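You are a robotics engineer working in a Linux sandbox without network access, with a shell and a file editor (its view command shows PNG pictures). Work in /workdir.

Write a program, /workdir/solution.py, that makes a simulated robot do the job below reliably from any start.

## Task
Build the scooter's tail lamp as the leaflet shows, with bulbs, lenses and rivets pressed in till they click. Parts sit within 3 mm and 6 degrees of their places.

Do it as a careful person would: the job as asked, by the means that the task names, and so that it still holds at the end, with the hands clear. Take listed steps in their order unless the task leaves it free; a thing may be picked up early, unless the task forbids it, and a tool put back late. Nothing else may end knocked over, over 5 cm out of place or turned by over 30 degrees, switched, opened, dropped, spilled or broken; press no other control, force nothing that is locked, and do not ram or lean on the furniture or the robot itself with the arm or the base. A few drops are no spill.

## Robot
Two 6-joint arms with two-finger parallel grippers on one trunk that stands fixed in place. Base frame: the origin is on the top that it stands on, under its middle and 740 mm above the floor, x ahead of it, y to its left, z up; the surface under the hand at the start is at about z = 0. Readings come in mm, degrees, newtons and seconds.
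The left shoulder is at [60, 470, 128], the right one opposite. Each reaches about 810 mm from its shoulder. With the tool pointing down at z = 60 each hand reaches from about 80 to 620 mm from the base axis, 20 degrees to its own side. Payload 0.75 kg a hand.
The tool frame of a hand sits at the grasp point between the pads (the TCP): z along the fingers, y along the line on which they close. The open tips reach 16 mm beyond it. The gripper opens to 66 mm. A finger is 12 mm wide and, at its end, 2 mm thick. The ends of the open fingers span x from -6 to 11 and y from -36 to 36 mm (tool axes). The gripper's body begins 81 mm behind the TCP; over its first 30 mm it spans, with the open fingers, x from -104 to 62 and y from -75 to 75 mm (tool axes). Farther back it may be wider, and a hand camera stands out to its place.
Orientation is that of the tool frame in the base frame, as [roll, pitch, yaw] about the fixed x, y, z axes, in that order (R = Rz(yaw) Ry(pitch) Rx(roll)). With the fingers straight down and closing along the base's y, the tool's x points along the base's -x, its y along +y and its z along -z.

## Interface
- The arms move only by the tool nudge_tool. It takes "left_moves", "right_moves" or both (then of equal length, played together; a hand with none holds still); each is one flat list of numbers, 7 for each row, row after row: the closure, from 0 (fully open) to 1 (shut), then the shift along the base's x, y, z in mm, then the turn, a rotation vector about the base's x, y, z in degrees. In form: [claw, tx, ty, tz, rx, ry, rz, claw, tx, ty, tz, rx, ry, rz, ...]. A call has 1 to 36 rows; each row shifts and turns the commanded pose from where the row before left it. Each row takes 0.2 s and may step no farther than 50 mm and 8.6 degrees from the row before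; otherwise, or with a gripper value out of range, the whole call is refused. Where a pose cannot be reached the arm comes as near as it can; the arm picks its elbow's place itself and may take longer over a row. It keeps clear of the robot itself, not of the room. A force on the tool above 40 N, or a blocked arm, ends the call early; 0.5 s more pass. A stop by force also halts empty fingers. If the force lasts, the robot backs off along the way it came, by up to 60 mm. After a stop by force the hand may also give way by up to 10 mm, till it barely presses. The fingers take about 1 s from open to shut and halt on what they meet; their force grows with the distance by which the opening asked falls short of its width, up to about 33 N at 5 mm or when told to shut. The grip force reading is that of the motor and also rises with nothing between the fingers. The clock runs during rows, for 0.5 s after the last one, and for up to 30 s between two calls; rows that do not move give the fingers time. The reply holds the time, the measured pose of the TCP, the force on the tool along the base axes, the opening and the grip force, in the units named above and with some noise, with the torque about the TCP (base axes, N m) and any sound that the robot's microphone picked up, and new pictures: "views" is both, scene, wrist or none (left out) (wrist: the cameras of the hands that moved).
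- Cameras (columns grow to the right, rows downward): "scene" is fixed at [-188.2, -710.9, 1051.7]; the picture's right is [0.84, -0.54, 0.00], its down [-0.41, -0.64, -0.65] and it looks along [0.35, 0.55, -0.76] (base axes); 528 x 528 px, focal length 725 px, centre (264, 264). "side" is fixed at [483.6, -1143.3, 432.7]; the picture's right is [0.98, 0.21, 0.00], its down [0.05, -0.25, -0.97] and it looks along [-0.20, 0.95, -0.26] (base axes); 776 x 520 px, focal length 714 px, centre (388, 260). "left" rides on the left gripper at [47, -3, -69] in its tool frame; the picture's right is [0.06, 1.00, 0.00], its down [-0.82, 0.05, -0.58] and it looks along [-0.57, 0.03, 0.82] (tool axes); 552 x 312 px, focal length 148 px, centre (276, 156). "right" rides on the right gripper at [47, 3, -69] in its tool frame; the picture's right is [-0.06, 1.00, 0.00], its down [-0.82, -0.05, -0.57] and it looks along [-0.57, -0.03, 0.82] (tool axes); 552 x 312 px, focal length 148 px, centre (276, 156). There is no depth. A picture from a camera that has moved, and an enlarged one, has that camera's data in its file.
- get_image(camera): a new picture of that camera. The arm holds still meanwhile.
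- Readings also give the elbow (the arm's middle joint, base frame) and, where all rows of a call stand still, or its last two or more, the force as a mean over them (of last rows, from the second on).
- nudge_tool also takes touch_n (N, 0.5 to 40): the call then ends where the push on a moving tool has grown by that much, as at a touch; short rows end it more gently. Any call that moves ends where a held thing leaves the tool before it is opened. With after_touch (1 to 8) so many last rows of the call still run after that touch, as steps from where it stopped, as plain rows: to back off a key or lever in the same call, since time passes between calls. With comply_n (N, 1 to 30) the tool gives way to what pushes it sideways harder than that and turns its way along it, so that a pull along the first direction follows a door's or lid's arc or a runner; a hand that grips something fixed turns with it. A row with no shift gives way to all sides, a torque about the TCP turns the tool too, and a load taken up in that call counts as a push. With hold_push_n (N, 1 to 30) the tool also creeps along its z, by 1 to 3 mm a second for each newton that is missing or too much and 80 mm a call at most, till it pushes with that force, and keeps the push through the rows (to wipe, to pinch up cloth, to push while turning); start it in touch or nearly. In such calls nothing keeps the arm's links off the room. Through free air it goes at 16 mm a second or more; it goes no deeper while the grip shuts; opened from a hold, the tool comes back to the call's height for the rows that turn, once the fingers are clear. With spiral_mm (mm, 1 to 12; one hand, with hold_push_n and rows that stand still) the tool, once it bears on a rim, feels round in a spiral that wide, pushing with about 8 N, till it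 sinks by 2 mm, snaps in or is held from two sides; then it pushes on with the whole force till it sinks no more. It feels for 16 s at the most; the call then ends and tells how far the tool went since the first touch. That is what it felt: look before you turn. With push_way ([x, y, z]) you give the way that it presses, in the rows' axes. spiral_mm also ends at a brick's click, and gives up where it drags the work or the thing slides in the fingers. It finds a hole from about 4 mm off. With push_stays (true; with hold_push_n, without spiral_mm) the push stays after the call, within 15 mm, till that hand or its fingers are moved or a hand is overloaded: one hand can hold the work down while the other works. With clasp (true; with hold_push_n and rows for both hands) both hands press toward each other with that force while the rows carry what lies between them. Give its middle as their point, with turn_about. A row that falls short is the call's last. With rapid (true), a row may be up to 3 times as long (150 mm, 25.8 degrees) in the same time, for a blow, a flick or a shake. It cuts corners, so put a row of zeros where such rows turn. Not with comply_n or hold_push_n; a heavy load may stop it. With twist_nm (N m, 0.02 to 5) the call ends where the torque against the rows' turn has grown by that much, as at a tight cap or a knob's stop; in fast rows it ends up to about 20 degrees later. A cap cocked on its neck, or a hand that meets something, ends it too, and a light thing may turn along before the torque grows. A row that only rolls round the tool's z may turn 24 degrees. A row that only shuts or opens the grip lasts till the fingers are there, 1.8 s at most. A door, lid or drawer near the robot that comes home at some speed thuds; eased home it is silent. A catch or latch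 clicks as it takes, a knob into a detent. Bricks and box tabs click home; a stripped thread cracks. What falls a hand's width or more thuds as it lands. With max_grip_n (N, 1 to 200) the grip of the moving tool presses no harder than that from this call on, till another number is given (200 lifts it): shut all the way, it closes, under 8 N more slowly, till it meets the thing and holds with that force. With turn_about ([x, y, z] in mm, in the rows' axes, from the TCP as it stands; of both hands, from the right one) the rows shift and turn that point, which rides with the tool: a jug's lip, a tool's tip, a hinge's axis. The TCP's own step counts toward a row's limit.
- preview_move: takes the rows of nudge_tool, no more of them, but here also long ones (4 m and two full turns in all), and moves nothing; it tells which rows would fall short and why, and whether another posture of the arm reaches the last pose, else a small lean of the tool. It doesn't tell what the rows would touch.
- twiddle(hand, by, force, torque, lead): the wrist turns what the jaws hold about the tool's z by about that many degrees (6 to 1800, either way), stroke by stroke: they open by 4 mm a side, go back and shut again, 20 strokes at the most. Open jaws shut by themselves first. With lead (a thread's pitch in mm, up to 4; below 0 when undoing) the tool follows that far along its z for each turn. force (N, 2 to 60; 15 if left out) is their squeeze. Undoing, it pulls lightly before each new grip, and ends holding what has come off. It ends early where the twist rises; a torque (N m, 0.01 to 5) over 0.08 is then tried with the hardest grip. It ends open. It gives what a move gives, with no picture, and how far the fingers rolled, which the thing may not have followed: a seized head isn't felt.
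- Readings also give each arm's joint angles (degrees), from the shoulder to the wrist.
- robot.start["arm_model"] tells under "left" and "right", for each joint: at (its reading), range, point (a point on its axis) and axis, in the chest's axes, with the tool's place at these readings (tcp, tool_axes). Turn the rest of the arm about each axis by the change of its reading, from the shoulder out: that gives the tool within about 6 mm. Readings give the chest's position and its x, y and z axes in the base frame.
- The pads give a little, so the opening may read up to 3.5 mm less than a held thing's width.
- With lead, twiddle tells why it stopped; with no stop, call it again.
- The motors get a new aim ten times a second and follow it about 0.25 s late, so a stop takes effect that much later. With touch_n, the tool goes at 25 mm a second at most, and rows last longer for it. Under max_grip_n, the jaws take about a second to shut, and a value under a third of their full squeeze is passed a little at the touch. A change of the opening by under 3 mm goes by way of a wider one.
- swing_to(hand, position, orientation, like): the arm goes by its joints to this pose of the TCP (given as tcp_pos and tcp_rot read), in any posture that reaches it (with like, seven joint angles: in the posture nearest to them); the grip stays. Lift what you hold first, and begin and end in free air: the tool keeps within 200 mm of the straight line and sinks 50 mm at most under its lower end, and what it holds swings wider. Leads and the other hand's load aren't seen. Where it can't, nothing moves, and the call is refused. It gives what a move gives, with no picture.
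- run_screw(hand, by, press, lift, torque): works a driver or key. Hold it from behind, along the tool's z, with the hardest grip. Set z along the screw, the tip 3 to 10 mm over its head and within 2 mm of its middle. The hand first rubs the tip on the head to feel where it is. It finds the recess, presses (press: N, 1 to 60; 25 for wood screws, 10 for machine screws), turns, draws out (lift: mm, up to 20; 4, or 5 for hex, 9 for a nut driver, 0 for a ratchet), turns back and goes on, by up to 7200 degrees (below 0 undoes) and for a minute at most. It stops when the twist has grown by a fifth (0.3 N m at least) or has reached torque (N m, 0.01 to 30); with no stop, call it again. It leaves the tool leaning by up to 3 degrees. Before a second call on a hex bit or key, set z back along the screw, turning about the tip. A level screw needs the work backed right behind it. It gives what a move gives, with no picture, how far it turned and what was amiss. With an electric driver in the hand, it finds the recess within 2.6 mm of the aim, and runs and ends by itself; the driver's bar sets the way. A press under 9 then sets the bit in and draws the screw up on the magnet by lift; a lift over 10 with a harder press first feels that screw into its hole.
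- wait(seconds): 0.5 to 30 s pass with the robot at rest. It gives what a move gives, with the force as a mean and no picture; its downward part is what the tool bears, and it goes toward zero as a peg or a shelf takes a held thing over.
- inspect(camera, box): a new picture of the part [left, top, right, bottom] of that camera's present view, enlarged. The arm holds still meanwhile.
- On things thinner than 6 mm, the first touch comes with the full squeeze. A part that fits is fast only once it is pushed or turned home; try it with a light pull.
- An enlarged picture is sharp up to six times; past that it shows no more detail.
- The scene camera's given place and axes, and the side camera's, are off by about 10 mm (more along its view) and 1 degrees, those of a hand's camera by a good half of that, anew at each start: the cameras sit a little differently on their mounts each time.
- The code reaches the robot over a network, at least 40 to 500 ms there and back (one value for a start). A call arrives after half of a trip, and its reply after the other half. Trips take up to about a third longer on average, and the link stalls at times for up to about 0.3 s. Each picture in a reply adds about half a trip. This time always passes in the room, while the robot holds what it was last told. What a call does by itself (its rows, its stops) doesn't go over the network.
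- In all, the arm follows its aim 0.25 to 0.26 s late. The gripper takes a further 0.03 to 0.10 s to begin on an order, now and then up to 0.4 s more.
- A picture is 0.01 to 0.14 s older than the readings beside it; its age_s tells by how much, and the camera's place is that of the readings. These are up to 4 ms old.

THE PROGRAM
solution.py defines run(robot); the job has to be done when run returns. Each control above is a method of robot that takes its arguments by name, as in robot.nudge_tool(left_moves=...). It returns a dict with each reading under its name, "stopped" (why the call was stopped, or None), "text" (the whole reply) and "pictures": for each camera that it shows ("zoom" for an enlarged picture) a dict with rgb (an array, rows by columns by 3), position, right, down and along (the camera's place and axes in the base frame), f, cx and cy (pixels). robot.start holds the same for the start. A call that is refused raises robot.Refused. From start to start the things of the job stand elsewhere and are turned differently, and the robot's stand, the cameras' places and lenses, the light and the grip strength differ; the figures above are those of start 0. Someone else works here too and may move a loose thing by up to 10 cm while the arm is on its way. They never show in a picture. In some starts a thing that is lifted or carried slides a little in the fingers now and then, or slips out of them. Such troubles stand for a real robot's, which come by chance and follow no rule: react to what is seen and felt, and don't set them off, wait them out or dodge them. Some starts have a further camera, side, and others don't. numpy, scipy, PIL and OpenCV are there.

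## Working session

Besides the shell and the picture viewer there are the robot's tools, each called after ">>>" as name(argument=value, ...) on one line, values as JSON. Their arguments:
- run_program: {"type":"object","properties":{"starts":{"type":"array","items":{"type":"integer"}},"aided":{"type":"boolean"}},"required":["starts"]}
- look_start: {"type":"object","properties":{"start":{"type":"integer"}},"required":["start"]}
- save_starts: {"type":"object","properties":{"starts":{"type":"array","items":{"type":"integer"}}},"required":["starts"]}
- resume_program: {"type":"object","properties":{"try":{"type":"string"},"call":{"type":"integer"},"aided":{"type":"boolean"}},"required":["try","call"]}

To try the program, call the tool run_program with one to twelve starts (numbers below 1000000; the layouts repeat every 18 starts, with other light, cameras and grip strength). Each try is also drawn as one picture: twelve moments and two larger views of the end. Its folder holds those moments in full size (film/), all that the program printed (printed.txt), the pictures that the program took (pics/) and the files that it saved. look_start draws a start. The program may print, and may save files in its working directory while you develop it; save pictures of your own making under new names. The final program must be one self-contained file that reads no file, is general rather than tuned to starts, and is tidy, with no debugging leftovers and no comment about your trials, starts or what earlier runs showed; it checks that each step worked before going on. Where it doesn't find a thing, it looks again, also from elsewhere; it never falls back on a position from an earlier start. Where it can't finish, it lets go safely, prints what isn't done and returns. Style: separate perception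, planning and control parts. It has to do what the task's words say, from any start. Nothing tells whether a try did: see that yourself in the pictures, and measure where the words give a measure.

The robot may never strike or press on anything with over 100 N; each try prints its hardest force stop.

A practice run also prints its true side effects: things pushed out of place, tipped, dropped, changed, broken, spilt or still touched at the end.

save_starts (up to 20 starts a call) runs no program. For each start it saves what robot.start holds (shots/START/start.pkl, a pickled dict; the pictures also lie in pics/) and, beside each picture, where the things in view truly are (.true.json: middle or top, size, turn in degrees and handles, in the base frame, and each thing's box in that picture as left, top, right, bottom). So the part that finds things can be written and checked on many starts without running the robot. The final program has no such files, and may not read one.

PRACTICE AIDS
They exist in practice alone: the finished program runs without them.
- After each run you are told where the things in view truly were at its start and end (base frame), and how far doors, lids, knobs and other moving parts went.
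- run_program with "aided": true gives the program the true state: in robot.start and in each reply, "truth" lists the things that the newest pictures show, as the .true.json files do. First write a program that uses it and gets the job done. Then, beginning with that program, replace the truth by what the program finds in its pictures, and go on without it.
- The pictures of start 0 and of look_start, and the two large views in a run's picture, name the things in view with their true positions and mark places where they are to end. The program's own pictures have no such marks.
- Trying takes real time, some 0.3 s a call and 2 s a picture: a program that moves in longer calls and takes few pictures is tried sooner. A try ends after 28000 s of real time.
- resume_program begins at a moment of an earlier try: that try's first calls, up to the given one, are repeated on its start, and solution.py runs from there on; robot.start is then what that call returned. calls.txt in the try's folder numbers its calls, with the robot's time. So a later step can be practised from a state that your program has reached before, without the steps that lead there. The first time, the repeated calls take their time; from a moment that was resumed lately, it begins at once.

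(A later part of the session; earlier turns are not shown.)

```bash
cd /workdir && cat src/a_head.py src/b_shapes.py src/c_control.py
```

```text
"""Builds the scooter's tail lamp as the leaflet shows.

Order of work: reflectors, clear bulbs, orange bulbs, lenses, surround, rivets.

The file has five parts: geometry, control, perception, planning and the job.
Lengths are in mm, angles in degrees, forces in newtons. A pose is a 4 x 4 matrix
in the base frame unless its name says otherwise.
"""
import copy
import itertools
import re
from dataclasses import dataclass, field, replace

import cv2
import numpy as np
from scipy.optimize import least_squares
from scipy.spatial.transform import Rotation

# =============================================================================
# Geometry
# =============================================================================

UP = np.array([0.0, 0.0, 1.0])


def rot(vector):
    """Rotation matrix of a rotation vector."""
    return cv2.Rodrigues(np.radians(np.asarray(vector, float)))[0]


def rotvec(matrix):
    return Rotation.from_matrix(matrix[:3, :3]).as_rotvec(degrees=True)


def pose(position=(0, 0, 0), rotation=None):
    out = np.eye(4)
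    out[:3, 3] = position
    if rotation is not None:
        out[:3, :3] = rotation
    return out


def flat_pose(x, y, z=0.0, yaw=0.0):
    return pose((x, y, z), rot((0, 0, yaw)))


def inverse(frame):
    back = frame[:3, :3].T
    return pose(-back @ frame[:3, 3], back)


def carry(frame, points):
    """Points given in a frame, expressed in that frame's parent."""
    return np.asarray(points, float) @ frame[:3, :3].T + frame[:3, 3]


def shifted(frame, shift):
    return pose(frame[:3, 3] + shift, frame[:3, :3])


def nudged(frame, step):
    """A frame after a shift and a turn (six numbers) along its own axes."""
    return frame @ pose(step[:3], rot(step[3:]))


def difference(frame, other):
    """The six numbers that nudge one frame onto the other."""
    step = inverse(frame) @ other
    return np.r_[step[:3, 3], rotvec(step)]


def yaw_of(frame):
    return np.degrees(np.arctan2(frame[1, 0], frame[0, 0]))


def tilt_of(frame):
    return np.degrees(np.arccos(np.clip(frame[2, 2], -1, 1)))


def wrap(angle, period=360.0):
    return (angle + period / 2) % period - period / 2


def norm(vectors):
    return np.linalg.norm(vectors, axis=-1)


def unit(vectors):
    return vectors / np.maximum(norm(vectors), 1e-9)[..., None]


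def outside(area, points):
    """How far points lie beyond a level rectangle (its lowest and highest corner), in x and y."""
    return abs(points[..., :2] - np.clip(points[..., :2], *area))


def hand_rotation(yaw, lean=0.0, roll=0.0):
    """Fingers down. At yaw 0 they close along y; a positive lean lowers the camera's side."""
    return rot((0, 0, yaw)) @ rot((0, -lean, 0)) @ rot((roll, 0, 0)) @ np.diag([-1.0, 1.0, -1.0])


class Linkage:
    """One arm's kinematics: waist, shoulder, elbow, forearm roll, wrist pitch, tool roll."""

    LOW = np.array([-170.0, -85.0, 14.0, -120.0, 12.0, -168.0])
    HIGH = np.array([170.0, 76.0, 158.0, 120.0, 122.0, 168.0])

    def __init__(self, model, chest):
        points = np.array(model["point"]) + chest
        self.shoulder = points[1]
        self.upper = norm(points[3] - points[1])
        self.fore = norm(points[5] - points[3])
        self.hand = norm(np.array(model["tcp"]) + chest - points[5])

    def chain(self, q):
        """The tool's pose, and each joint's axis and a point on it."""
        waist = rot((0, 0, q[0]))
        elbow = self.shoulder + waist @ rot((0, q[1], 0))[:, 2] * self.upper
        fore = waist @ rot((0, q[1] + q[2] - 90, 0)) @ rot((q[3], 0, 0))
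        wrist = elbow + fore[:, 0] * self.fore
        tool = fore @ rot((0, q[4] + 90, 0)) @ rot((0, 0, q[5]))
        axes = np.array([UP, waist[:, 1], waist[:, 1], fore[:, 0], fore[:, 1], tool[:, 2]])
        points = np.array([self.shoulder, self.shoulder, elbow, wrist, wrist, wrist])
        return pose(wrist + tool[:, 2] * self.hand, tool), axes, points

    def forward(self, q):
        return self.chain(q)[0]

    def solve(self, tool):
        """Joint angles for a tool pose; out of reach, the elbow comes out straight."""
        reach = tool[:3, 3] - tool[:3, 2] * self.hand - self.shoulder
        cosine = (reach @ reach - self.upper ** 2 - self.fore ** 2) / (2 * self.upper * self.fore)
        elbow = np.arccos(np.clip(cosine, -1, 1))
        shoulder = (np.arctan2(np.hypot(reach[0], reach[1]), reach[2])
                    - np.arctan2(self.fore * np.sin(elbow), self.upper + self.fore * np.cos(elbow)))
        q = np.degrees([np.arctan2(reach[1], reach[0]), shoulder, elbow])
        m = (rot((0, 0, q[0])) @ rot((0, q[1] + q[2] - 90, 0))).T @ tool[:3, :3]
        wrist = [np.arctan2(m[1, 2], -m[2, 2]), np.arccos(np.clip(m[0, 2], -1, 1)),
                 np.arctan2(m[0, 1], -m[0, 0])]
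        return np.r_[q, np.degrees(wrist)]

    def margin(self, tool):
        """Degrees left to the nearest joint limit; below zero the pose is out of reach."""
        q = self.solve(tool)
        return min((q - self.LOW).min(), (self.HIGH - q).min())

    def torques(self, q, force, point):
        """Joint torques (N m) that a force at a point of the hand exerts."""
        _, axes, points = self.chain(q)
        return (axes * np.cross(point - points, force)).sum(1) / 1000

    def weight_torques(self, q):
        tool, axes, points = self.chain(q)
        links = (((points[1] + points[2]) / 2, 7.8, 2), ((points[2] + points[3]) / 2, 7.4, 3),
                 (points[3] + 80 * tool[:3, 2], 7.8, 6))
        total = np.zeros(6)
        for centre, weight, joints in links:
            lever = centre - points[:joints]
            total[:joints] += weight * (axes[:joints, 1] * lever[:, 0] - axes[:joints, 0] * lever[:, 1])
        return total / 1000

    def line(self, start, end, step, turn):
        """Joint angles along a straight line, turning the way round that the wrist allows."""
        q0, q1 = self.solve(start), self.solve(end)
        sweep = [self.forward(q0 + (q1 - q0) * s) for s in np.linspace(0, 1, 5)]
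        angle = sum(norm(difference(a, b)[3:]) for a, b in zip(sweep, sweep[1:]))
        shift = end[:3, 3] - start[:3, 3]
        count = int(np.ceil(max(norm(shift) / step, angle / turn, 1e-6)))
        return [self.solve(pose(start[:3, 3] + shift * s, self.forward(q0 + (q1 - q0) * s)[:3, :3]))
                for s in np.arange(1, count + 1) / count]


BRIGHT = np.array([1.0, 1.0, 1.0]) / 3      # how log colour changes from outside an edge to inside
DARK = -BRIGHT
ORANGE = np.array([0.3, 0.0, -0.3])
RED = np.array([0.3, -0.15, -0.15])
ANY = np.zeros(3)


@dataclass
class Edges:
    """Points on a thing's visible edges."""
    points: np.ndarray
    along: np.ndarray
    outward: np.ndarray
    contrast: np.ndarray

    def __getitem__(self, keep):
        return Edges(self.points[keep], self.along[keep], self.outward[keep], self.contrast[keep])

    def __len__(self):
        return len(self.points)

    @staticmethod
    def joined(pieces):
        return Edges(*(np.vstack([getattr(piece, name) for piece in pieces])
                       for name in ("points", "along", "outward", "contrast")))


def loop(radius, z, half=(0.0, 0.0), at=(0.0, 0.0), contrast=ANY, spacing=3.0):
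    """A level rounded rectangle: a rectangle of that half size, grown by the radius."""
    points, outward = [], []
    if radius:
        count = 4 * max(3, round(np.pi * radius / 2 / spacing))
        turn = (np.arange(count) + 0.5) * 2 * np.pi / count
        outward.append(np.c_[np.cos(turn), np.sin(turn)])
        points.append(np.sign(outward[0]) * half + radius * outward[0])
    for axis in (0, 1):
        count = int(np.ceil(2 * half[axis] / spacing))
        run = np.outer(((np.arange(count) + 0.5) / max(count, 1) * 2 - 1) * half[axis], np.eye(2)[axis])
        for side in (1, -1):
            outward.append(np.tile(side * np.eye(2)[1 - axis], (count, 1)))
            points.append(run + outward[-1] * (half[1 - axis] + radius))
    points, outward = np.vstack(points) + at, np.vstack(outward)
    outward = np.c_[outward, np.zeros(len(points))]
    return Edges(np.c_[points, np.full(len(points), z)], np.cross(UP, outward), outward,
                 np.tile(contrast, (len(points), 1)))


class Solid:
    """A convex body: a level rectangle, grown by a radius that changes with height."""

    def __init__(self, profile, half=(0.0, 0.0), at=(0.0, 0.0), contrast=ANY):
        self.half, self.at, self.contrast = np.array(half, float), np.array(at, float), contrast
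        profile = np.array(profile, float)
        turn = np.radians(np.add.outer([0, 90, 180, 270], np.linspace(0.01, 89.99, 10)).ravel())
        ways = np.c_[np.cos(turn), np.sin(turn)]
        self.cloud = np.vstack([np.c_[np.sign(ways) * half + radius * ways + at, np.full(len(ways), z)]
                                for radius, z in profile])
        self.centre = (self.cloud.min(0) + self.cloud.max(0)) / 2
        self.radius = norm(self.cloud - self.centre).max()
        walls = unit(np.diff(profile, axis=0))[:, ::-1] * (1, -1)
        self.walls = np.vstack([walls, (0, -1), (0, 1)])
        self.levels = np.r_[(walls * profile[1:]).sum(1), -profile[0, 1], profile[-1, 1]]

    def distance(self, points):
        """A lower bound of the distance to the body; below zero inside it."""
        beyond = abs(points[..., :2] - self.at) - self.half
        radius = norm(np.maximum(beyond, 0)) + np.minimum(beyond.max(-1), 0)
        return (np.stack([radius, points[..., 2]], -1) @ self.walls.T - self.levels).max(-1)

    def covers(self, eye, points):
        """Which points the body hides from the eye."""
        rays = points[:, None] + unit(eye - points)[:, None] * np.geomspace(0.5, 60, 20)[:, None]
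        return self.distance(rays).min(1) < 0.1

    def outline(self, eye, count=56):
        sight = unit(self.centre - eye)
        across = unit(np.cross(sight, np.eye(3)[abs(sight).argmin()]))
        rays = self.cloud - eye
        flat = rays @ np.array([across, np.cross(sight, across)]).T / (rays @ sight)[:, None]
        hull = cv2.convexHull((1000 * flat).astype(np.float32), returnPoints=False).ravel()
        hull = np.r_[hull, hull[0]]
        run = np.r_[0, np.cumsum(norm(np.diff(flat[hull], axis=0)))]
        place = np.interp((np.arange(count) + 0.5) / count * run[-1], run, np.arange(len(hull)))
        first, second = self.cloud[hull[place.astype(int)]], self.cloud[hull[place.astype(int) + 1]]
        points = first + (second - first) * (place % 1)[:, None]
        outward = unit(np.cross(second - first, points - eye))
        outward *= np.sign(((points - self.centre) * outward).sum(1))[:, None]
        return Edges(points, np.cross(outward, unit(points - eye)), outward, np.tile(self.contrast, (count, 1)))


def prism(radius, bottom, top, half=(0.0, 0.0), at=(0.0, 0.0), contrast=ANY):
    return Solid([(radius, bottom), (radius, top)], half, at, contrast)


def seen_through(mouth, eye, edges):
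    """Those edges inside a hollow that the eye sees through the hollow's top."""
    top = mouth.cloud[:, 2].max()
    rays = eye - edges.points
    exits = edges.points + rays * ((top - edges.points[:, 2]) / np.maximum(rays[:, 2], 1e-3))[:, None]
    exits[:, 2] = mouth.centre[2]
    return edges[mouth.distance(exits) < -0.3]


class Shape:
    """A part's form. It stands on z = 0, and x is its long way."""
    INSETS = (2.0, 4.0, 6.0)

    def __init__(self, *solids):
        self.solids = solids
        self.cloud = np.vstack([solid.cloud for solid in solids])
        self.size = np.ptp(self.cloud, axis=0)
        self.centre = self.cloud[:, 2].max() / 2 * UP
        length, width, _ = np.ptp(solids[0].cloud, axis=0)
        sole = [(x, y, 0) for x in np.arange(width - length, length - width, 24) / 2 for y in (-width / 2, 0, width / 2)]
        self.bulk = np.vstack([self.cloud[::3], *sole])     # points for checking its room
        self.plain = self      # what can be seen of it from afar

    def edges(self, eye):
        pieces = []
        for solid in self.solids:
            outline = solid.outline(eye, int(np.clip(1.2 * norm(np.ptp(solid.cloud, axis=0)), 28, 110)))
            for other in self.solids:
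                if other is not solid:
                    outline = outline[~other.covers(eye, outline.points)]
            pieces.append(outline)
        return Edges.joined(pieces + self.inner_edges(eye))

    def inner_edges(self, eye):
        return []

    def skin(self, eye):
        """Points inside the outline, where the part shows its colour."""
        outline = self.solids[0].outline(eye, 60 // len(self.INSETS))
        return np.vstack([outline.points - inset * outline.outward for inset in self.INSETS])


class Reflector(Shape):
    def __init__(self, radius, half, holes, hole, floor=2.5, height=19.8, wall=1.1):
        super().__init__(Solid([(radius - 0.6, 0), (radius, 0.8), (radius, height)], half))
        self.mouth = prism(radius - wall, 0, height, half)
        self.rim = loop(radius - wall, height, half, contrast=DARK)
        self.holes = Edges.joined([loop(hole, floor, at=(x, 0)) for x in holes])

    def inner_edges(self, eye):
        if eye[2] < 0:
            return [self.holes]
        return [self.rim, seen_through(self.mouth, eye, self.holes)] if eye[2] > self.size[2] else []


class Bulb(Shape):
    """A glass on a flat blade. The glass's floor and the blade's top show through the glass."""

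    def __init__(self, profile, blade, contrast, floor_contrast):
        radius, z = profile[0]
        super().__init__(Solid(profile, contrast=contrast), prism(0.05, 0, z, blade))
        self.plain = Shape(self.solids[0])
        self.floor = loop(radius, z, contrast=floor_contrast, spacing=1.5)
        self.blade_top = loop(0, z + 0.3, blade, contrast=-floor_contrast, spacing=0.9)

    def inner_edges(self, eye):
        return [self.floor, self.blade_top] if unit(eye - self.centre)[2] > 0.3 else []


class Rivet(Shape):
    def __init__(self, head, neck, shoulder, top, crown, stem, tip):
        super().__init__(Solid([(head, neck), (head, shoulder), (crown, top)]),
                         Solid([(tip, 0), (stem, 2), (stem, neck)]))
        self.crown = loop(crown, top, contrast=BRIGHT, spacing=1.5)

    def inner_edges(self, eye):
        return [self.crown] if eye[2] > self.size[2] else []


class Surround(Shape):
    INSETS = (2.2,)

    def __init__(self, radius, height, tab, opening, corner, length, hole):
        ends = (-1, 1)
        super().__init__(prism(radius, 0, height, (76, 0), contrast=DARK),
                         *(prism(4.5, 0, tab, (10.5, 8.5), (115 * end, 0), DARK) for end in ends))
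        windows = [(corner, height, (length - corner, opening - corner), (0, 0))]
        windows += [(opening, height, (0, 0), (76 * end, 0)) for end in ends]
        windows += [(hole, tab, (0, 0), (117 * end, 0)) for end in ends]
        self.windows = [(prism(r, 0, z, half, at), loop(r, z, half, at, BRIGHT, 5), loop(r, 0, half, at, BRIGHT, 5))
< truncated lines 357-361 >
...indows:
            pieces += [top[((eye - top.points) * top.outward).sum(1) > 0], seen_through(mouth, eye, bottom)]
        return pieces


class Housing:
    """The lamp's housing in its jig. Its x runs lengthwise; z = 0 is the bench."""
    DECK, RIM, SOCKET_TOP, JIG = 33.7, 42.2, 45.2, 26.6
    STOP_AT, INDICATOR_AT, RIVET_AT = 20.0, 76.0, 117.0

    def __init__(self):
        pieces = [loop(13.2, self.RIM, (29.85, 5.85), contrast=DARK, spacing=5)]
        flanks = loop(0, self.DECK, (72, 27.95), spacing=5)
        pieces.append(flanks[flanks.outward[:, 0] == 0])
        for end in (1, -1):
            stop, indicator, rivet = ((end * u, 0) for u in (self.STOP_AT, self.INDICATOR_AT, self.RIVET_AT))
            tab = loop(4.5, self.DECK, (8.4, 8.4), rivet)
            pieces += [loop(11.0, self.SOCKET_TOP - 1.1, at=stop, contrast=BRIGHT),
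                       loop(8.5, self.SOCKET_TOP - 1.1, at=indicator, contrast=BRIGHT, spacing=2.3),
                       loop(0, self.SOCKET_TOP - 1.4, (7.8, 2.5), stop, DARK),
                       loop(0, self.SOCKET_TOP - 1.4, (5.0, 2.2), indicator, DARK),
                       loop(19.05, self.RIM, at=indicator, contrast=DARK, spacing=5),
                       loop(4.1, self.DECK - 0.6, at=rivet, contrast=DARK, spacing=1.6),
                       tab[tab.outward[:, 0] * end > -0.1]]
            for side in (1, -1):
                block = loop(0, self.JIG, (12.4, 4), (end * 62.5, side * 33.9), BRIGHT, 4)
                pieces.append(block[block.outward[:, 1] * side > -0.5])
        self.lines = Edges.joined(pieces)
        self.solids = [prism(28, 0, self.DECK, (76, 0)), prism(4.5, 0, self.DECK, (125.5, 8.4)),
                       prism(21, 0, self.RIM, (76, 0)), prism(3, 0, 24, (14, 10), (4, 42)),
                       prism(1, 0, 13, (11, 8), (34, 53))]
        self.solids += [prism(0.5, 0, top, (12, reach), (62.5 * end, 0))
                        for end in (1, -1) for top, reach in ((self.JIG, 37.6), (12, 40))]
        self.grey = np.array([(u, v, self.DECK) for u in (-125, -108, -50, 50, 108, 125) for v in (-8, 8)])
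        self.corners = np.array([(u, v, self.DECK) for u in (-131, 131) for v in (-16, 16)]
                                + [(u, v, self.JIG) for u in (-76, 76) for v in (-39, 39)], float)

    def edges(self, eye):
        return self.lines


HOUSING = Housing()


def lens(radius, shoulder, crown, half, contrast):
    turn = np.linspace(0, np.pi / 2, 7)
    dome = np.c_[crown + (radius - crown) * np.cos(turn), shoulder + (48 - shoulder) * np.sin(turn)]
    return Shape(Solid([(radius, 0), *dome], half, contrast=contrast))


@dataclass(eq=False)
class Kind:
    name: str
    shape: Shape
    colour: tuple         # ranges of log red/green, log green/blue and log brightness, against the housing's grey
    period: float         # it looks the same after this turn; 0 if it is round
    tips_at: float        # how high on it the fingertips go
    seat: float           # the height of its foot when it is home
    mouth: float          # the height of its foot when it begins to go in
    places: tuple         # where along the housing parts of this kind go
    clicks: bool = True
    handed: bool = False  # the two look alike, but each catches in one of the places only

    @property
    def width(self):
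        return self.shape.size[1]

    @property
    def oblong(self):
        return self.shape.size[0] > 1.2 * self.width

    def resting(self, tip):
        """Its pose on the bench when tipped over by that angle."""
        turn = rot((tip, 0, 0))
        return pose(-turn @ self.shape.centre * (1, 1, 0) - (self.shape.cloud @ turn[2]).min() * UP, turn)


MIDDLE, ENDS = (0.0,), (Housing.INDICATOR_AT, -Housing.INDICATOR_AT)
CHROME = ((-0.08, 0.1), (-0.08, 0.11), (-1.1, 0.7))
LONG_REFLECTOR = Kind("long reflector", Reflector(12, (30, 6), (-20, 20), hole=12.0), CHROME,
                      period=180, tips_at=11.0, seat=34.3, mouth=Housing.SOCKET_TOP, places=MIDDLE, clicks=False)
ROUND_REFLECTOR = Kind("round reflector", Reflector(18, (0, 0), (0,), hole=9.25), CHROME,
                       period=0, tips_at=11.0, seat=34.3, mouth=Housing.SOCKET_TOP, places=ENDS, clicks=False)
CLEAR_BULB = Kind("clear bulb",
                  Bulb([(8.17, 10), (10, 14.7), (10, 31.4), (7.5, 38), (5.9, 39.65), (2, 40.95)],
                       (7.6, 2.37), ANY, BRIGHT),
                  ((-0.05, 0.06), (-0.05, 0.065), (-0.6, 0.4)),
                  period=180, tips_at=20.0, seat=35.8, mouth=Housing.SOCKET_TOP,
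                  places=(Housing.STOP_AT, -Housing.STOP_AT))
ORANGE_BULB = Kind("orange bulb",
                   Bulb([(6.14, 9.1), (7.5, 13.8), (7.5, 29.1), (5.74, 33.8), (4.85, 35), (1.5, 36)],
                        (4.93, 2.05), ORANGE, np.array([0.5, 0, 0])),
                   ((0.3, 0.75), (0.5, 2.2), (-1.4, 0.0)),
                   period=180, tips_at=20.0, seat=35.8, mouth=Housing.SOCKET_TOP, places=ENDS)
RED_LENS = Kind("red lens", lens(16.2, 35.5, 4.0, (30.7, 6.6), RED), ((0.45, 2.2), (-0.1, 0.24), (-2.0, -0.7)),
                period=180, tips_at=17.0, seat=33.9, mouth=Housing.RIM, places=MIDDLE)
ORANGE_LENS = Kind("orange lens", lens(23.0, 33.8, 15.0, (0, 0), ORANGE), ((0.35, 0.95), (0.45, 2.4), (-1.7, -0.2)),
                   period=0, tips_at=17.0, seat=33.9, mouth=Housing.RIM, places=ENDS, handed=True)
SURROUND = Kind("surround", Surround(28.3, 13.0, 4.0, 24.1, 18.3, 48.3, 4.8), ((-0.1, 0.1), (-0.1, 0.12), (-3.0, -0.7)),
                period=180, tips_at=2.5, seat=34.2, mouth=71.0, places=MIDDLE, clicks=False)
RIVET = Kind("rivet", Rivet(8, 13.9, 22.5, 24, 6.46, 3.83, 2.5), ((-0.06, 0.1), (0.035, 0.22), (-0.45, 0.8)),
             period=0, tips_at=15.5, seat=25.5, mouth=Housing.DECK, places=(Housing.RIVET_AT, -Housing.RIVET_AT))
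ORDER = (LONG_REFLECTOR, ROUND_REFLECTOR, CLEAR_BULB, ORANGE_BULB, ORANGE_LENS, RED_LENS, SURROUND, RIVET)


class Hand:
    """The gripper's form, in tool axes."""
    PAD = np.array([2.5, 0.0, 9.0])
    # A finger's cross sections: z, then from and to in x, then from and to in y beyond the opening.
    SECTIONS = np.array([(-62, -28, 25, 4, 26), (-52, -32, 31, 4, 26), (-35, -24, 20, 3, 23.5),
                         (-20, -17.4, 16.1, 2, 18), (0, -8.5, 11, 0.8, 9.5), (16, -2.5, 7.5, 0, 2)])
    # Rail, camera, motor and wrist: the lowest and the highest corner of each.
    BLOCKS = (((-35, -75, -111), (32, 75, -81)), ((30, -24, -100), (64, 24, -64)),
              ((-110, -24, -140), (-35, 24, -86)), ((-45, -40, -240), (32, 40, -111)))

    def __init__(self):
        heights = np.r_[np.arange(16, -20, -3), np.arange(-20, -82, -8)]
        sections = np.array([np.interp(heights, self.SECTIONS[:, 0], column) for column in self.SECTIONS.T]).T
        self.finger = np.array([(x, y, z) for z, x0, x1, y0, y1 in sections
                                for x in np.linspace(x0, x1, 5) for y in (y0, y1)])
        faces = []
        for low, high in self.BLOCKS:
            ticks = [np.linspace(a, b, int((b - a) / 14) + 2) for a, b in zip(low, high)]
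            grid = np.stack(np.meshgrid(*ticks), -1).reshape(-1, 3)
            faces.append(grid[((grid == low) | (grid == high)).any(1)])
        self.body = np.vstack(faces)
        # What the robot keeps away from its own body: the gripper's whole width, down to the tips.
        self.span = np.array([(x, y, z) for x in (-25, 25) for y in (-70, -35, 0, 35, 70) for z in (-100, -45, 10)])

    def fingers(self, opening):
        return [(self.finger + (0, opening / 2, 0)) * (1, side, 1) for side in (1, -1)]

    def points(self, opening):
        return np.vstack([*self.fingers(opening), self.body])


HAND = Hand()


# =============================================================================
# Control
# =============================================================================

class Stopped(Exception):
    """A move ended early or could not be made."""


class Arm:
    """Moves one arm in true coordinates, making up for its joints' sag, friction and offsets."""

    STIFFNESS = np.radians([43.0, 265.0, 227.0, 78.0, 37.0, 10.4])   # N m a degree
    SAG = np.array([0.0, 0.02, 0.08, 0.0, 0.03, 0.0])
    SAG_PER_NM = np.array([0.0, 0.162, 0.15, 0.7, 0.4, 0.0])
    BAND = np.array([0.27, 0.09, 0.42, 0.15, 0.12, 0.29])            # friction's dead band
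    BAND_PER_NM = np.array([0.0, 0.089, 0.0, 0.0, 0.0, 0.0])
    LAG_ROWS = np.array([0.28, 0.0, 0.03, 0.06, 0.45, 0.2])          # behind the quickest joint
    OPENING = 66.0

    def __init__(self, robot, side):
        self.robot, self.side = robot, side
        self.sign = 1 if side == "left" else -1
        self.links = Linkage(robot.start["arm_model"][side], np.round(robot.start["chest position"]))
        self.offsets = np.zeros(6)      # true joint angles less their readings
        self.claw = 0.0
        self.sounds = []
        self._read(robot.start)
        self._guess_command()

    def reading_in(self, reply):
        turn = Rotation.from_euler("xyz", reply[self.side + "_tcp_rot"], degrees=True)
        return pose(reply[self.side + "_tcp_pos"], turn.as_matrix())

    def _read(self, reply):
        self.motors = self.links.solve(self.reading_in(reply))
        self.width = reply[self.side + "_width"]
        self.force = np.array(reply.get(self.side + "_mean force", reply[self.side + "_ft_force"]))

    @property
    def tool(self):
        """Where the tool truly is."""
        return self.links.forward(self.motors + self.offsets)

    @property
    def clicked(self):
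        """Whether the latest sound was that of a part going home, not of one coming loose."""
        return bool(self.sounds) and self.sounds[-1] != "pop"

    def _give(self, motors):
        """How far the joints sag, and how wide their dead bands are."""
        load = self.links.weight_torques(motors)
        return self.SAG + self.SAG_PER_NM * load, self.BAND + self.BAND_PER_NM * abs(load)

    def _guess_command(self):
        self.command = self.links.forward(self.motors - self._give(self.motors)[0])
        self.command_known = False

    def renew_command(self):
        """In free air, give an absolute aim, so that the commanded pose is known exactly."""
        position = np.round(self.command[:3, 3], 1)
        angles = np.round(Rotation.from_matrix(self.command[:3, :3]).as_euler("xyz", degrees=True), 1)
        try:
            reply = self.robot.swing_to(hand=self.side, position=position.tolist(), orientation=angles.tolist())
        except self.robot.Refused:
            return
        self._read(reply)
        self.command = pose(position, Rotation.from_euler("xyz", angles, degrees=True).as_matrix())
        self.command_known = not reply["stopped"]

    def _play(self, commands, **options):
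        """Send commanded joint angles as rows."""
        rows, aims, aim = [], [], self.command
        for q in commands:
            goal = self.links.forward(q)
            shift, turn = goal[:3, 3] - aim[:3, 3], rotvec(goal[:3, :3] @ aim[:3, :3].T)
            count = int(max(norm(shift) / 49, norm(turn) / 8.5)) + 1
            shift, turn = np.round(shift / count, 1), np.degrees(np.round(np.radians(turn / count), 4))
            for _ in range(count):
                aim = pose(aim[:3, 3] + shift, rot(turn) @ aim[:3, :3])
                rows.append([self.claw, *shift, *turn])
                aims.append(aim)
        for first in range(0, len(rows), 36):
            batch = np.array(rows[first:first + 36])
            reply = self.robot.nudge_tool(**{self.side + "_moves": batch.ravel().tolist()}, **options)
            self._read(reply)
            self.command = aims[first + len(batch) - 1]
            self.sounds += re.findall("snap|click|pop", str(reply.get("heard")))
            if reply["stopped"]:
                self._guess_command()
                raise Stopped(reply["stopped"])
        return reply

    def follow(self, path, rest=1, **options):
        """Run through true joint angles. The last row centres the dead bands, so nothing creeps."""
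        path = np.vstack([self.motors, np.array(path) - self.offsets])
        path = np.vstack([path] + [path[-1]] * (rest + 1))
        commands, way = [], np.zeros(6)
        for before, here, after in zip(path, path[1:], path[2:]):
            sag, band = self._give(here)
            way = np.clip(way + (here - before) / 0.04, -1, 1)
            commands.append(here - sag + band * way + self.LAG_ROWS * (after - before) / 2)
        return self._play(commands + [path[-1] - sag], **options)

    def move(self, *goals, step=40.0, turn=7.5, **options):
        """Go through tool poses along straight lines, easing into the last one."""
        path, here = [self.motors + self.offsets], self.tool
        for goal in goals:
            path += self.links.line(here, goal, step, turn)
            here = goal
        last = path[-1] - path[-2]
        if abs(last).max() > 1.0:
            path[-1:] = [path[-1] - last * share for share in (0.4, 0.1, 0.0)]
        return self.follow(path[1:], **options)

    def reaches(self, goal):
        """Whether the robot, which keeps clear of itself, would let the tool down to a pose."""
        path = self.links.line(self.tool, shifted(goal, 130 * UP), 150.0, 30.0) + [self.links.solve(goal)]
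        aims = [self.command] + [self.links.forward(q - self.offsets) for q in path]
        rows = [np.r_[0.0, (b - a)[:3, 3], rotvec(b[:3, :3] @ a[:3, :3].T)] for a, b in zip(aims, aims[1:])]
        try:
            reply = self.robot.preview_move(**{self.side + "_moves": np.ravel(rows).tolist()})
        except self.robot.Refused:
            return False
        return "fall short" not in reply["text"]

    def settle(self, goal, point, within):
        """Correct till a point that rides with the tool is near where the goal has it. Tells whether it is."""
        for tries_left in (2, 1, 0):
            miss = carry(self.tool, point) - carry(goal, point)
            if norm(miss * (1, 1, 0.6)) < within or miss[2] > 4 or not tries_left:
                return norm(miss) < 4
            self.move(goal, step=4.0, rest=0)

    def ask_opening(self, opening):
        """The fingers go to this opening during the next move; 0 shuts them."""
        self.claw = float(np.clip((self.OPENING - opening) / 66.7, 0, 1)) if opening else 1.0

    def set_opening(self, opening):
        self.ask_opening(opening)
        self._play([self.links.solve(self.command)] * 3)

    def press(self, goal, point, *forces):
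        """Aim at a pose, and on top of that push a point that rides with the tool down, force by force."""
        q = self.links.solve(goal)
        sag, band = self._give(q - self.offsets)
        torques = [self.links.torques(q, -force * UP, carry(goal, point)) for force in forces]
        return self._play([q - self.offsets - sag + torque / self.STIFFNESS + band * np.tanh(torque / 0.5)
                           for torque in torques])
```

```bash
cd /workdir && cat src/e_find.py src/f_plan.py
```

```text
@dataclass(eq=False)
class Part:
    kind: Kind
    frame: np.ndarray
    place: float = None                          # where along the housing it sits, once it is home
    tried: list = field(default_factory=list)    # tool poses from which taking it has failed
    refused: list = field(default_factory=list)  # places where it has not clicked

    @property
    def centre(self):
        return carry(self.frame, self.kind.shape.centre)

    @property
    def cloud(self):
        return carry(self.frame, self.kind.shape.cloud)

    @property
    def foot(self):
        return self.cloud[:, 2].min()

    @property
    def top(self):
        return self.cloud[:, 2].max()

    @property
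    def lying(self):
        return 45 < tilt_of(self.frame) < 135

    @property
    def bodies(self):
        return [(self.frame, solid) for solid in self.kind.shape.solids]


def likeness(kind, views, frames):
    """From 0 to 1: how well the pictures' edges and colours agree with a part in these poses, one for each."""
    sharp, tinted, total = [], [], 1
    for view, frame in zip(views, frames):
        eye = carry(inverse(frame), view.eye)
        edges = kind.shape.plain.edges(eye)
        pixels, normals = view.trace(edges, frame)
        normals = normals * max(1.0, 0.35 * view.pixels_per_mm(frame[:3, 3]))
        spots = pixels[:, None] + normals[:, None] * np.linspace(-1, 1, 5)[:, None]
        drops = (sample(view.logs, spots - way[:, None]) - sample(view.logs, spots + way[:, None])
                 for way in (normals, normals[:, ::-1] * (1, -1)))
        across, along = (edge_strength(drop, edges.contrast[:, None]) for drop in drops)
        sharp += list(np.clip((across - 2 * abs(along)).max(1) / 0.08, 0, 1)[view.shows(pixels)])
        tinted += list(view.coloured(carry(frame, kind.shape.skin(eye)), kind.colour))
        total = max(total, len(edges))
    if len(sharp) < 0.35 * total or not tinted:
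        return 0.0
    return np.mean(sharp) * min(1.0, np.mean(tinted) / 0.8) * min(1.0, 0.5 + 0.6 * len(sharp) / total)


def spread_of(frame, about, sizes):
    """Nudges of a frame that stand for shifts and turns along the axes of another one."""
    local = inverse(frame) @ about
    return np.array([difference(pose(), local @ nudged(pose(), step / 1000) @ inverse(local)) * 1000
                     for step in np.diag(sizes)])


class Scan:
    """Slides the parts' outlines over a picture that is laid on the bench."""
    LEVEL, TILE, BORDER, WAYS = 15.0, 48, 190, 12

    def __init__(self, view, area):
        self.view = view
        self.low, high = np.round(area + [[-80], [80]])
        logs, valid = view.plan(self.low, high, self.LEVEL)
        left, top, width, height = cv2.boundingRect(valid.astype(np.uint8))
        crop = np.s_[top:top + max(height, 8), left:left + max(width, 8)]
        self.logs, self.valid, self.low = logs[crop], valid[crop], self.low + (top, left)
        slopes = np.gradient(cv2.GaussianBlur(self.logs, (0, 0), 0.6), axis=(0, 1))
        ways = [edge_strength(slopes[0] * np.cos(turn) + slopes[1] * np.sin(turn), ANY)
                for turn in np.arange(self.WAYS) * np.pi / self.WAYS]
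        self.edges = [cv2.dilate(np.clip((ways[k] - 2.5 * ways[k - self.WAYS // 2]) / 0.03, 0, 1), np.ones((3, 3)))
                      for k in range(self.WAYS)]

    def candidates(self, kind, tip):
        """Likely poses of a kind of part, upright or tipped over by an angle, with their scores."""
        rest, tinted = kind.resting(tip), self.view.has_colour(self.logs, kind.colour) & self.valid
        reach = norm(carry(rest, kind.shape.cloud)[:, :2]).max()
        solid = cv2.morphologyEx(tinted.astype(np.float32), cv2.MORPH_OPEN, np.ones((2, 2)))
        enough = cv2.boxFilter(solid, -1, (int(1.4 * reach),) * 2, normalize=False) > 0.3 * reach * kind.width
        maps = np.where(self.valid, self.edges + [tinted], 0.45).astype(np.float32)
        maps = np.pad(maps, [(0, 0)] + [(self.BORDER, self.BORDER + self.TILE)] * 2, constant_values=0.45)
        windows = np.lib.stride_tricks.sliding_window_view(maps, (self.TILE,) * 2, axis=(1, 2))
        yaws = np.arange(0, 360 if tip % 180 else 180 if kind.oblong else 1, np.clip(250 / reach, 2.5, 15))
        found = []
        for row in range(0, len(enough), self.TILE):
            for column in range(0, enough.shape[1], self.TILE):
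                if not enough[row:row + self.TILE, column:column + self.TILE].any():
                    continue
                frames = [flat_pose(*(self.low + (row, column) + self.TILE // 2), 0, yaw) @ rest for yaw in yaws]
                scores = np.array([self._scores(kind.shape.plain, frame, windows) for frame in frames])
                for i, j in peaks_of(np.maximum(scores.max(0) - 0.3, 0), 5, 3):
                    shift = (i - self.TILE // 2, j - self.TILE // 2, 0)
                    found.append((scores[:, i, j].max(), shifted(frames[scores[:, i, j].argmax()], shift)))
        return found

    def _scores(self, shape, frame, windows):
        eye = self.view.eye

        def laid(points):
            rays = carry(frame, points) - eye
            return eye[:2] + rays[:, :2] * (self.LEVEL - eye[2]) / rays[:, 2:] - self.low

        def mean_of(layers, spots):
            spots = np.clip(np.round(spots).astype(int) + self.BORDER - self.TILE // 2,
                            0, np.array(windows.shape[1:3]) - 1)
            return windows[layers, spots[:, 0], spots[:, 1]].mean(0)

        local_eye = carry(inverse(frame), eye)
        edges = shape.edges(local_eye)
        spots = laid(edges.points)
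        along = laid(edges.points + edges.along) - spots
        ways = np.round(np.arctan2(-along[:, 0], along[:, 1]) / np.pi * self.WAYS).astype(int) % self.WAYS
        return mean_of(ways, spots) * np.minimum(mean_of(-1, laid(shape.skin(local_eye))) / 0.8, 1)


class Sighting:
    """A part's likely pose, fitted in each of the distant pictures that show its place."""

    def __init__(self, part, views, least_shown=0.3):
        self.kind = part.kind
        self.views = [view for view in views if view.shows(view.project(part.cloud)).mean() > least_shown]
        turn = 5 if part.kind.oblong or part.lying else 0.01
        spread = spread_of(part.frame, pose(part.centre), (3, 3, 2, 0.01, 0.01, turn))
        self.fits = [fit_edges(part.kind.shape.plain, [view], part.frame, spread, 4.0) for view in self.views]

    def score(self, hidden_by=()):
        return likeness(self.kind, [view.without(hidden_by) for view in self.views], [fit.frame for fit in self.fits])

    def part(self):
        return Part(self.kind, max(self.fits, key=lambda fit: fit.support * fit.shown).frame)


def find_parts(views, area, known, wanted, tips=(0,)):
    """The wanted kinds of part, as many of each as the list names, where no known body stands."""
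    views = [view.without(known) for view in views]
    scans, ranking = [Scan(view, area) for view in views], []
    for kind, tip in itertools.product(dict.fromkeys(wanted), tips):
        spots = []
        for _, frame in sorted((c for scan in scans for c in scan.candidates(kind, tip)), key=lambda c: -c[0]):
            if len(spots) < 14 and all(norm(frame[:3, 3] - spot) > 8 for spot in spots):
                spots.append(frame[:3, 3])
                sighting = Sighting(Part(kind, frame), views)
                trust = (0.6 if outside(area, frame[:3, 3]).any() else 1.0) * (0.9 if tip else 1.0)
                if trust * sighting.score() > 0.4:
                    ranking.append((trust * sighting.score() * kind.shape.size.prod() ** 0.17, sighting))
    parts, bodies = [], []
    for _, sighting in sorted(ranking, key=lambda entry: -entry[0]):
        if sighting.score(bodies) > 0.4:
            needed = sum(part.kind is sighting.kind for part in parts) < wanted.count(sighting.kind)
            if needed:
                parts.append(sighting.part())
            if needed or sighting.score() > 0.65:
                bodies += sighting.part().bodies
    return parts


def has_gone(part, views, others):
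    """Whether pictures that show a part's place show it empty."""
    sighting = Sighting(part, [view.without(others) for view in views], 0.9)
    return bool(sighting.views) and sighting.score() < 0.25


def find_leaflets(views):
    """The sheets of paper that lean at the far side of the bench, as bodies."""
    paper, lean = ((-0.02, 0.1), (-0.03, 0.16), (-0.4, 0.8)), 27.0
    low, high = np.array([350, -620]), np.array([760, 620])
    sheets = np.zeros(high - low, np.uint8)
    for view in views:
        logs, valid = view.plan(low, high, 0.0)
        sheets |= valid & view.has_colour(logs, paper)
    sheets = cv2.morphologyEx(sheets, cv2.MORPH_CLOSE, np.ones((7, 7)))
    sheets = cv2.morphologyEx(sheets, cv2.MORPH_OPEN, np.ones((5, 45)))
    bodies = []
    for contour in cv2.findContours(sheets, cv2.RETR_EXTERNAL, cv2.CHAIN_APPROX_SIMPLE)[0]:
        corners = cv2.approxPolyDP(cv2.convexHull(contour), 4, True)[:, 0, ::-1] + low
        sides = [(a, b) for a, b in zip(corners, np.roll(corners, -1, 0)) if (b - a)[1] > 2 * abs(b - a)[0]]
        if cv2.contourArea(contour) < 1200 or not sides:
            continue
        a, b = max(sides, key=lambda side: norm(side[1] - side[0]))
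        half = norm(b - a) / 2
        frame = (flat_pose(*(a + b) / 2, 0, np.degrees(np.arctan2(a[0] - b[0], b[1] - a[1])))
                 @ pose((-3, 0, 0), rot((0, lean, 0))))
        face = carry(frame, [(0, y, z) for y in np.linspace(-half, half, 30) for z in range(5, 120, 5)])
        if np.concatenate([view.coloured(face, paper) for view in views]).mean() > 0.4:
            bodies.append((frame, prism(1, 0, 305, (29, half + 2), (30, 0))))
    return bodies


class PartlyHidden:
    """A shape less those of its edges that other bodies hide."""

    def __init__(self, shape, frame, bodies):
        self.shape = shape
        self.bodies = [(inverse(where) @ frame, solid) for where, solid in bodies
                       if solid.distance(carry(inverse(where) @ frame, shape.bulk)).min() < 50]

    def edges(self, eye):
        edges = self.shape.edges(eye)
        for into, solid in self.bodies:
            edges = edges[~solid.covers(carry(into, eye), carry(into, edges.points + 0.5 * UP))]
        return edges


def best_fit(shape, view, guess, spread, reach, starts, good=0.7):
    """Fit from a guess and, while that is not good, from other starts; one of those has to do clearly better."""
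    best = fit_edges(shape, [view], guess, spread, reach)
    for start in starts:
        if best.support > good:
            break
        fit = fit_edges(shape, [view], guess, spread, reach, start)
        if fit.support * min(1, fit.shown / 0.3) > best.support + 0.07:
            best = fit
    return best


def with_blade(shape, view, frame, spread):
    """Fit a bulb whose turn about its own axis is not known."""
    spread = np.vstack([spread, (0, 0, 0, 0, 0, 12)])
    fits = [fit_edges(shape, [view], frame @ flat_pose(0, 0, 0, turn), spread, 1.2) for turn in range(0, 180, 15)]
    return max(fits, key=lambda fit: fit.support)


def locate(part, view, bodies, level):
    """A loose part's pose in a close picture, or None if it is not there. The level is that of the bench's top."""
    kind, frame = part.kind, part.frame
    shape = PartlyHidden(kind.shape.plain, frame, bodies)
    tilt, turn = 6 if part.lying or part.foot > 20 else 0.01, 5 if part.lying or kind.oblong else 0.01
    shifts = [(0, 0, 8), (6, 0, 0), (-6, 0, 0), (0, 6, 0), (0, -6, 0)]
    spread = spread_of(frame, pose(part.centre), (5, 5, 4, tilt, tilt, turn))
    fit = best_fit(shape, view, frame, spread, 5.0, [shifted(frame, shift) for shift in shifts])
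    seen = Part(kind, fit.frame)
    if seen.foot < level + 5:
        sight = seen.centre - view.eye
        spread = spread_of(frame, pose(part.centre), (3, 3, 0.5, tilt, tilt, turn))
        standing = fit_edges(shape, [view], shifted(fit.frame, sight * (level - seen.foot) / sight[2]), spread, 2.0)
        fit = standing if standing.support > fit.support - 0.03 else fit
    if fit.support < 0.5 or fit.shown < 0.3 or likeness(kind, [view], [fit.frame]) < 0.15:
        return None
    if kind.shape.plain is not kind.shape:
        fit = with_blade(kind.shape, view, fit.frame, spread)
    return fit.frame


def locate_in_hand(kind, view, held, blade_known):
    """A part's pose in the tool's frame. It may have slid along the pads or swung between them."""
    guess, pad = view.tool @ held, view.tool @ pose(Hand.PAD)
    spread = spread_of(guess, pad, (3, 0.6, 3, 1, 6, 1))
    slides = [(x, 0, z, 0, swing, 0) for swing in (0, 14, -14) for x in (0, 5, -5) for z in (0, 5, 10, -5)]
    starts = [nudged(pad, np.array(slide, float)) @ inverse(pad) @ guess for slide in slides[1:]]
    fit = best_fit(kind.shape.plain, view, guess, spread, 3.0, starts)
    if fit.support < 0.45:
        return None
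    if kind.shape.plain is not kind.shape:
        sure = blade_known and fit_edges(kind.shape, [view], fit.frame, np.vstack([spread, (0, 0, 0, 0, 0, 4)]), 1.5)
        fit = sure if sure and sure.support > 0.85 * fit.support else with_blade(kind.shape, view, fit.frame, spread)
    return inverse(view.tool) @ fit.frame


def sits_at(part, view, bodies):
    """Whether a picture shows a part in the pose in which it is taken to be."""
    shape = PartlyHidden(part.kind.shape.plain, part.frame, bodies)
    fit = fit_edges(shape, [view], part.frame, (1.5, 1.5, 1.5, 1.5, 1.5, 1.5), 2.5)
    off = difference(part.frame, fit.frame)
    return fit.support > 0.45 and norm(off[:3]) < 3 and norm(off[3:]) < 6


# =============================================================================
# Planning
# =============================================================================

CLEAR_HEIGHT = 58.0     # above every loose part


def gaps_to(bodies, points, enough):
    """The distance from some points to each body that may be nearer than enough."""
    low, high, gaps = points.min(0), points.max(0), []
    for frame, solid in bodies:
        centre = carry(frame, solid.centre)
        if norm(np.clip(centre, low, high) - centre) < solid.radius + enough:
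            near = points[norm(points - centre) < solid.radius + enough]
            gaps.append(solid.distance(carry(inverse(frame), near)).min(initial=enough))
    return np.array(gaps)


class Bench:
    """What stands where, and how much room a hand has."""

    def __init__(self, housing, arms):
        self.housing = housing
        self.area = np.array([(0, -335), (600, 425)]) + (0, housing[1, 3])     # this job's share of the bench
        self.parts = []
        self.leaflets = []
        self.levels = [housing[2, 3]]       # where the bench's top has been seen
        self.robot = [(pose(), solid) for solid in (prism(50, 0, 45), prism(38, 0, 130, at=(-8, 0)),
                                                    prism(30, 0, 600, at=(-40, 0)))]
        self.robot += [(flat_pose(*arm.links.shoulder[:2]), solid) for arm in arms
                       for solid in (prism(108, 0, 12), Solid([(84, 0), (68, 78)]), prism(50, 0, 165))]
        self.fixed = self.robot + [(housing, solid) for solid in HOUSING.solids]

    @property
    def level(self):
        return np.median(self.levels)

    def seat(self, kind, place):
        return self.housing @ pose((place, 0, kind.seat))

    def loose(self, kind):
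        return [part for part in self.parts if part.kind is kind and part.place is None]

    def free_places(self, kind):
        taken = [part.place for part in self.parts if part.kind is kind]
        return [place for place in kind.places if place not in taken]

    def missing(self):
        return [kind for kind in ORDER
                for _ in range(len(kind.places) - sum(part.kind is kind for part in self.parts))]

    def bodies(self, but=None):
        return self.fixed + self.leaflets + [body for part in self.parts if part is not but for body in part.bodies]

    def room(self, points, but=None, enough=12.0):
        """The distance from some points to the bench's top and to each thing, as far as it matters."""
        floor = min(self.level, but.foot) if but else self.level
        return np.r_[min(enough, 2 * (points[:, 2].min() - floor)), gaps_to(self.bodies(but), points, enough)]

    def nearness_to_robot(self, points):
        """From 0, if the points are well away from the robot's own body, to 1."""
        return 1 - gaps_to(self.robot, points, 50.0).min(initial=50.0) / 50

    def trespass(self, points):
        """How far low points reach in among the neighbouring jobs' things."""
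        return outside(self.area, points[points[:, 2] < 90])[:, 1].max(initial=0)


@dataclass
class Grasp:
    arm: Arm
    hold: np.ndarray      # the tool's pose in the part's frame
    width: float          # of what lies between the fingers
    opening: float
    cost: float
    goal: np.ndarray = None


def posture_cost(arm, tool):
    """How awkward a tool pose is for an arm; infinite if it is out of reach."""
    margin, q = arm.links.margin(tool), arm.links.solve(tool)
    if abs(tool[2, 1]) > 0.3 or margin < 3 or arm.links.margin(shifted(tool, 45 * UP)) < 0:
        return np.inf
    return (max(0, 25 - margin) / 12) ** 2 + (q[3] / 40) ** 2 + (q[5] / 110) ** 2 + (tool[2, 1] / 0.1) ** 2


def crowding_cost(bench, tool, opening, but):
    """How cramped a hand is; infinite if something is in its way."""
    points = carry(tool, HAND.points(opening))
    room = bench.room(points, but)
    if room.min() < -0.5:
        return np.inf
    return ((12 / np.maximum(room, 1) - 1 + 12 * np.maximum(1 - room, 0)).sum() + bench.trespass(points) / 8
            + 10 * bench.nearness_to_robot(carry(tool, HAND.span)))


def pose_cost(bench, arm, tool, opening, but):
    cost = posture_cost(arm, tool)
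    return cost + crowding_cost(bench, tool, opening, but) if cost < np.inf else cost


def holds_on(part, cramped):
    """Ways to hold a part as it stands or lies: tool poses in its frame, each with its awkwardness."""
    kind, tilt, foot = part.kind, tilt_of(part.frame), part.foot
    yaws = np.arange(0, 360, 180 if kind.oblong else 5 if cramped else 15)
    slides = {0.0: 0.0}
    if kind.oblong or cramped:
        slides.update({side * 0.16 * kind.shape.size[0]: 2.0 for side in (1, -1)})
    if tilt < 45:
        leans = {lean: ((lean - 10) / 14) ** 2 for lean in range(-40 if cramped else -20, 41, 10)}
    elif tilt < 135:
        yaws = np.degrees(np.arctan2(part.frame[2, 1], part.frame[2, 0])) + np.array([0, 180])
        leans = {side * lean: 2.0 for lean in (42, 48, 54, 60, 66, 80, 90, 100) for side in (1, -1)}
    else:
        leans = {side * lean: 2.0 for lean in (125, 140, 155) for side in (1, -1)}
    for lean, slide, yaw in itertools.product(leans, slides, yaws):
        angle = np.radians(abs(lean))
        height = kind.tips_at + 7 * np.cos(angle) + 5 * np.sin(angle)
        if abs(lean) > 70:
            height = kind.shape.solids[0].centre[2]
        pad = flat_pose(0, 0, height, yaw) @ pose((slide if kind.oblong else np.clip(slide, -3, 3), 0, 0),
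                                                  hand_rotation(0, lean))
        if not kind.oblong and slide * lean > 0:
            continue
        tool = part.frame @ pad @ pose(-Hand.PAD)
        short = foot + 2.0 - carry(tool, HAND.finger[:10])[:, 2].min()
        yield inverse(part.frame) @ shifted(tool, max(0, short) * UP), leans[lean] + slides[slide]


def wall_holds():
    """Ways to pinch the surround by one long wall, where there is no room to span it."""
    return [(pose((0, side * 26.2, 11.5), hand_rotation(yaw, lean)) @ pose(-Hand.PAD), 5 + abs(lean) / 10)
            for side in (1, -1) for yaw in (0, 180) for lean in (0, 15, 30)]


def feasible(bench, arms, part, holds, width):
    """Those holds that an arm can take where the part is now, as grasps."""
    grasps = []
    for hold, cost in holds:
        tool = part.frame @ hold
        postures = [posture_cost(arm, tool) for arm in arms]
        if min(postures) < np.inf:
            crowding, opening = min((crowding_cost(bench, tool, opening, part) + 24 / (opening - width), opening)
                                    for opening in np.minimum(width + np.array([14, 7]), Arm.OPENING))
            cost += crowding + 6 * sum(norm(difference(tool, failed)[3:]) < 25 for failed in part.tried)
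            grasps += [Grasp(arm, hold, width, opening, cost + posture) for arm, posture in zip(arms, postures)]
    return [grasp for grasp in grasps if grasp.cost < np.inf]


def grasps_of(bench, arms, part):
    grasps = feasible(bench, arms, part, holds_on(part, False), part.kind.width)
    if all(grasp.cost > 18 for grasp in grasps):
        grasps = feasible(bench, arms, part, holds_on(part, True), part.kind.width)
    if not grasps and part.kind is SURROUND and tilt_of(part.frame) < 45:
        grasps = feasible(bench, arms, part, wall_holds(), 4.2)
    return grasps


def turns_of(kind, goal, seated):
    """A goal, in each turn about its own axis in which a part may end up there."""
    step = kind.period if kind.period and (seated or kind.oblong) else 15
    return [goal @ flat_pose(0, 0, 0, turn) for turn in np.arange(0, 360, step)]


def plan_grasp(bench, part, grasps, goals, seated=True):
    """The handiest of these grasps that can take a part to each of some goals, or None."""
    best, known = None, {}

    def put_cost(grasp, frame):
        key = grasp.arm.side, tuple(np.round(frame @ grasp.hold, 2).ravel())
        if key not in known:
            known[key] = pose_cost(bench, grasp.arm, frame @ grasp.hold, grasp.width + 6, part)
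        return known[key]

    turns = [turns_of(part.kind, goal, seated) for goal in goals]
    for grasp in sorted(grasps, key=lambda g: g.cost):
        if best and grasp.cost > best.cost:
            break
        puts = [min(frames, key=lambda frame: put_cost(grasp, frame)) for frames in turns]
        cost = grasp.cost + sum(put_cost(grasp, frame) for frame in puts)
        if cost < (best.cost if best else np.inf):
            best = replace(grasp, cost=cost, goal=puts[0])
    return best


def free_spots(bench, part, tip):
    """Poses on a clear piece of the bench, where the arms reach well, for a part tipped by that angle."""
    middle = bench.housing[:2, 3] * (1, 0)
    spots = [np.array([x, y]) for x in range(130, 441, 30) for y in range(-150, 151, 30)]
    yaws = range(0, 360, 45) if tip else (90,)
    for x, y in sorted(spots, key=lambda spot: norm((spot - middle) * (0.5, 1))):
        for yaw in yaws:
            frame = flat_pose(x, y, 0, yaw) @ part.kind.resting(tip)
            if bench.room(carry(frame, part.kind.shape.bulk), part, 25.0)[1:].min(initial=25.0) > 24:
                yield frame


def plan_shift(bench, arms, part, grasps, seat):
    """A way to put a part down elsewhere, so that it can be taken to its seat from there."""
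    for spot in itertools.islice(free_spots(bench, part, 0 if tilt_of(part.frame) < 45 else 90), 24):
        grasp, moved = plan_grasp(bench, part, grasps, [spot], False), Part(part.kind, spot)
        if grasp and plan_grasp(bench, moved, grasps_of(bench, arms, moved), [seat]):
            return grasp
    return None


def plan_put(bench, arm, part, held, goal, width, seated):
    """The turn of a goal that suits a part as it really lies in the hand, or None."""
    goals = turns_of(part.kind, goal, seated)
    costs = [pose_cost(bench, arm, shifted(turned, 2.5 * UP) @ inverse(held), width + 4, part) for turned in goals]
    return goals[np.argmin(costs)] if min(costs) < np.inf else None


def choose_part(bench, arms, kind):
    """Which loose part goes next, and to which place; twins are shared out so that both go easily."""
    parts, places = bench.loose(kind), bench.free_places(kind)
    if len(places) == 1:
        return parts[0], places[0]
    costs = {}
    for part in parts:
        grasps = grasps_of(bench, arms, part)
        for place in places:
            grasp = plan_grasp(bench, part, grasps, [bench.seat(kind, place)])
            in_the_way = norm((part.centre - bench.seat(kind, place)[:3, 3])[:2]) < 25
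            costs[part, place] = (grasp.cost if grasp else 100) + 400 * part.refused.count(place) - 200 * in_the_way
    sharings = [list(zip(parts, order)) for order in itertools.permutations(places)]
    return min(min(sharings, key=lambda pairs: sum(costs[pair] for pair in pairs)), key=costs.get)


def raised(tool, points, height):
    """A tool pose, lifted till the points that ride with it are all above a height."""
    return shifted(tool, max(0.0, height - carry(tool, points)[:, 2].min()) * UP)


def plan_route(bench, arm, goal, points, but=None):
    """Tool poses that lead up, across and down to a goal, as low as is safe."""
    start, routes = arm.tool, []
    sweep = norm((carry(goal, points) - carry(start, points))[:, :2]).max()
    for height in ((0.0,) if sweep < 25 else ()) + (CLEAR_HEIGHT, 75, 100, 140, 200):
        ends = [raised(tool, points, height) for tool in (start, goal)]
        clouds = [carry(arm.links.forward(q), points) for q in arm.links.line(*ends, 14.0, 8.0)]
        room = min(bench.room(cloud, but, 15.0).min() - min(bench.trespass(cloud), 8.0) for cloud in clouds)
        beyond_reach = max(0.0, -min(arm.links.margin(end) for end in ends) - 6)
        routes.append((room - 2 * beyond_reach, ends + [goal]))
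        if routes[-1][0] > min(14.0, 2 + sweep / 5):
            break
    return max(routes, key=lambda route: route[0])[1]


def plan_view(bench, camera, spot, distance=330.0, yaw=0.0):
    """A tool pose from which a camera looks down on a spot as steeply as it can, and its slant."""
    arm, target = camera.arm, np.r_[spot[:2], 0.0]
    axis = unit(np.cross(target - arm.links.shoulder, UP))
    for slant in range(0, 55, 3):
        tool = camera.watching(target, distance, rot(axis * slant) @ hand_rotation(yaw, -6), ahead=6)
        if arm.links.margin(tool) > 3 and bench.room(carry(tool, HAND.points(Arm.OPENING)), None, 25.0).min() > 20:
            return tool, slant
    return None, np.inf
```

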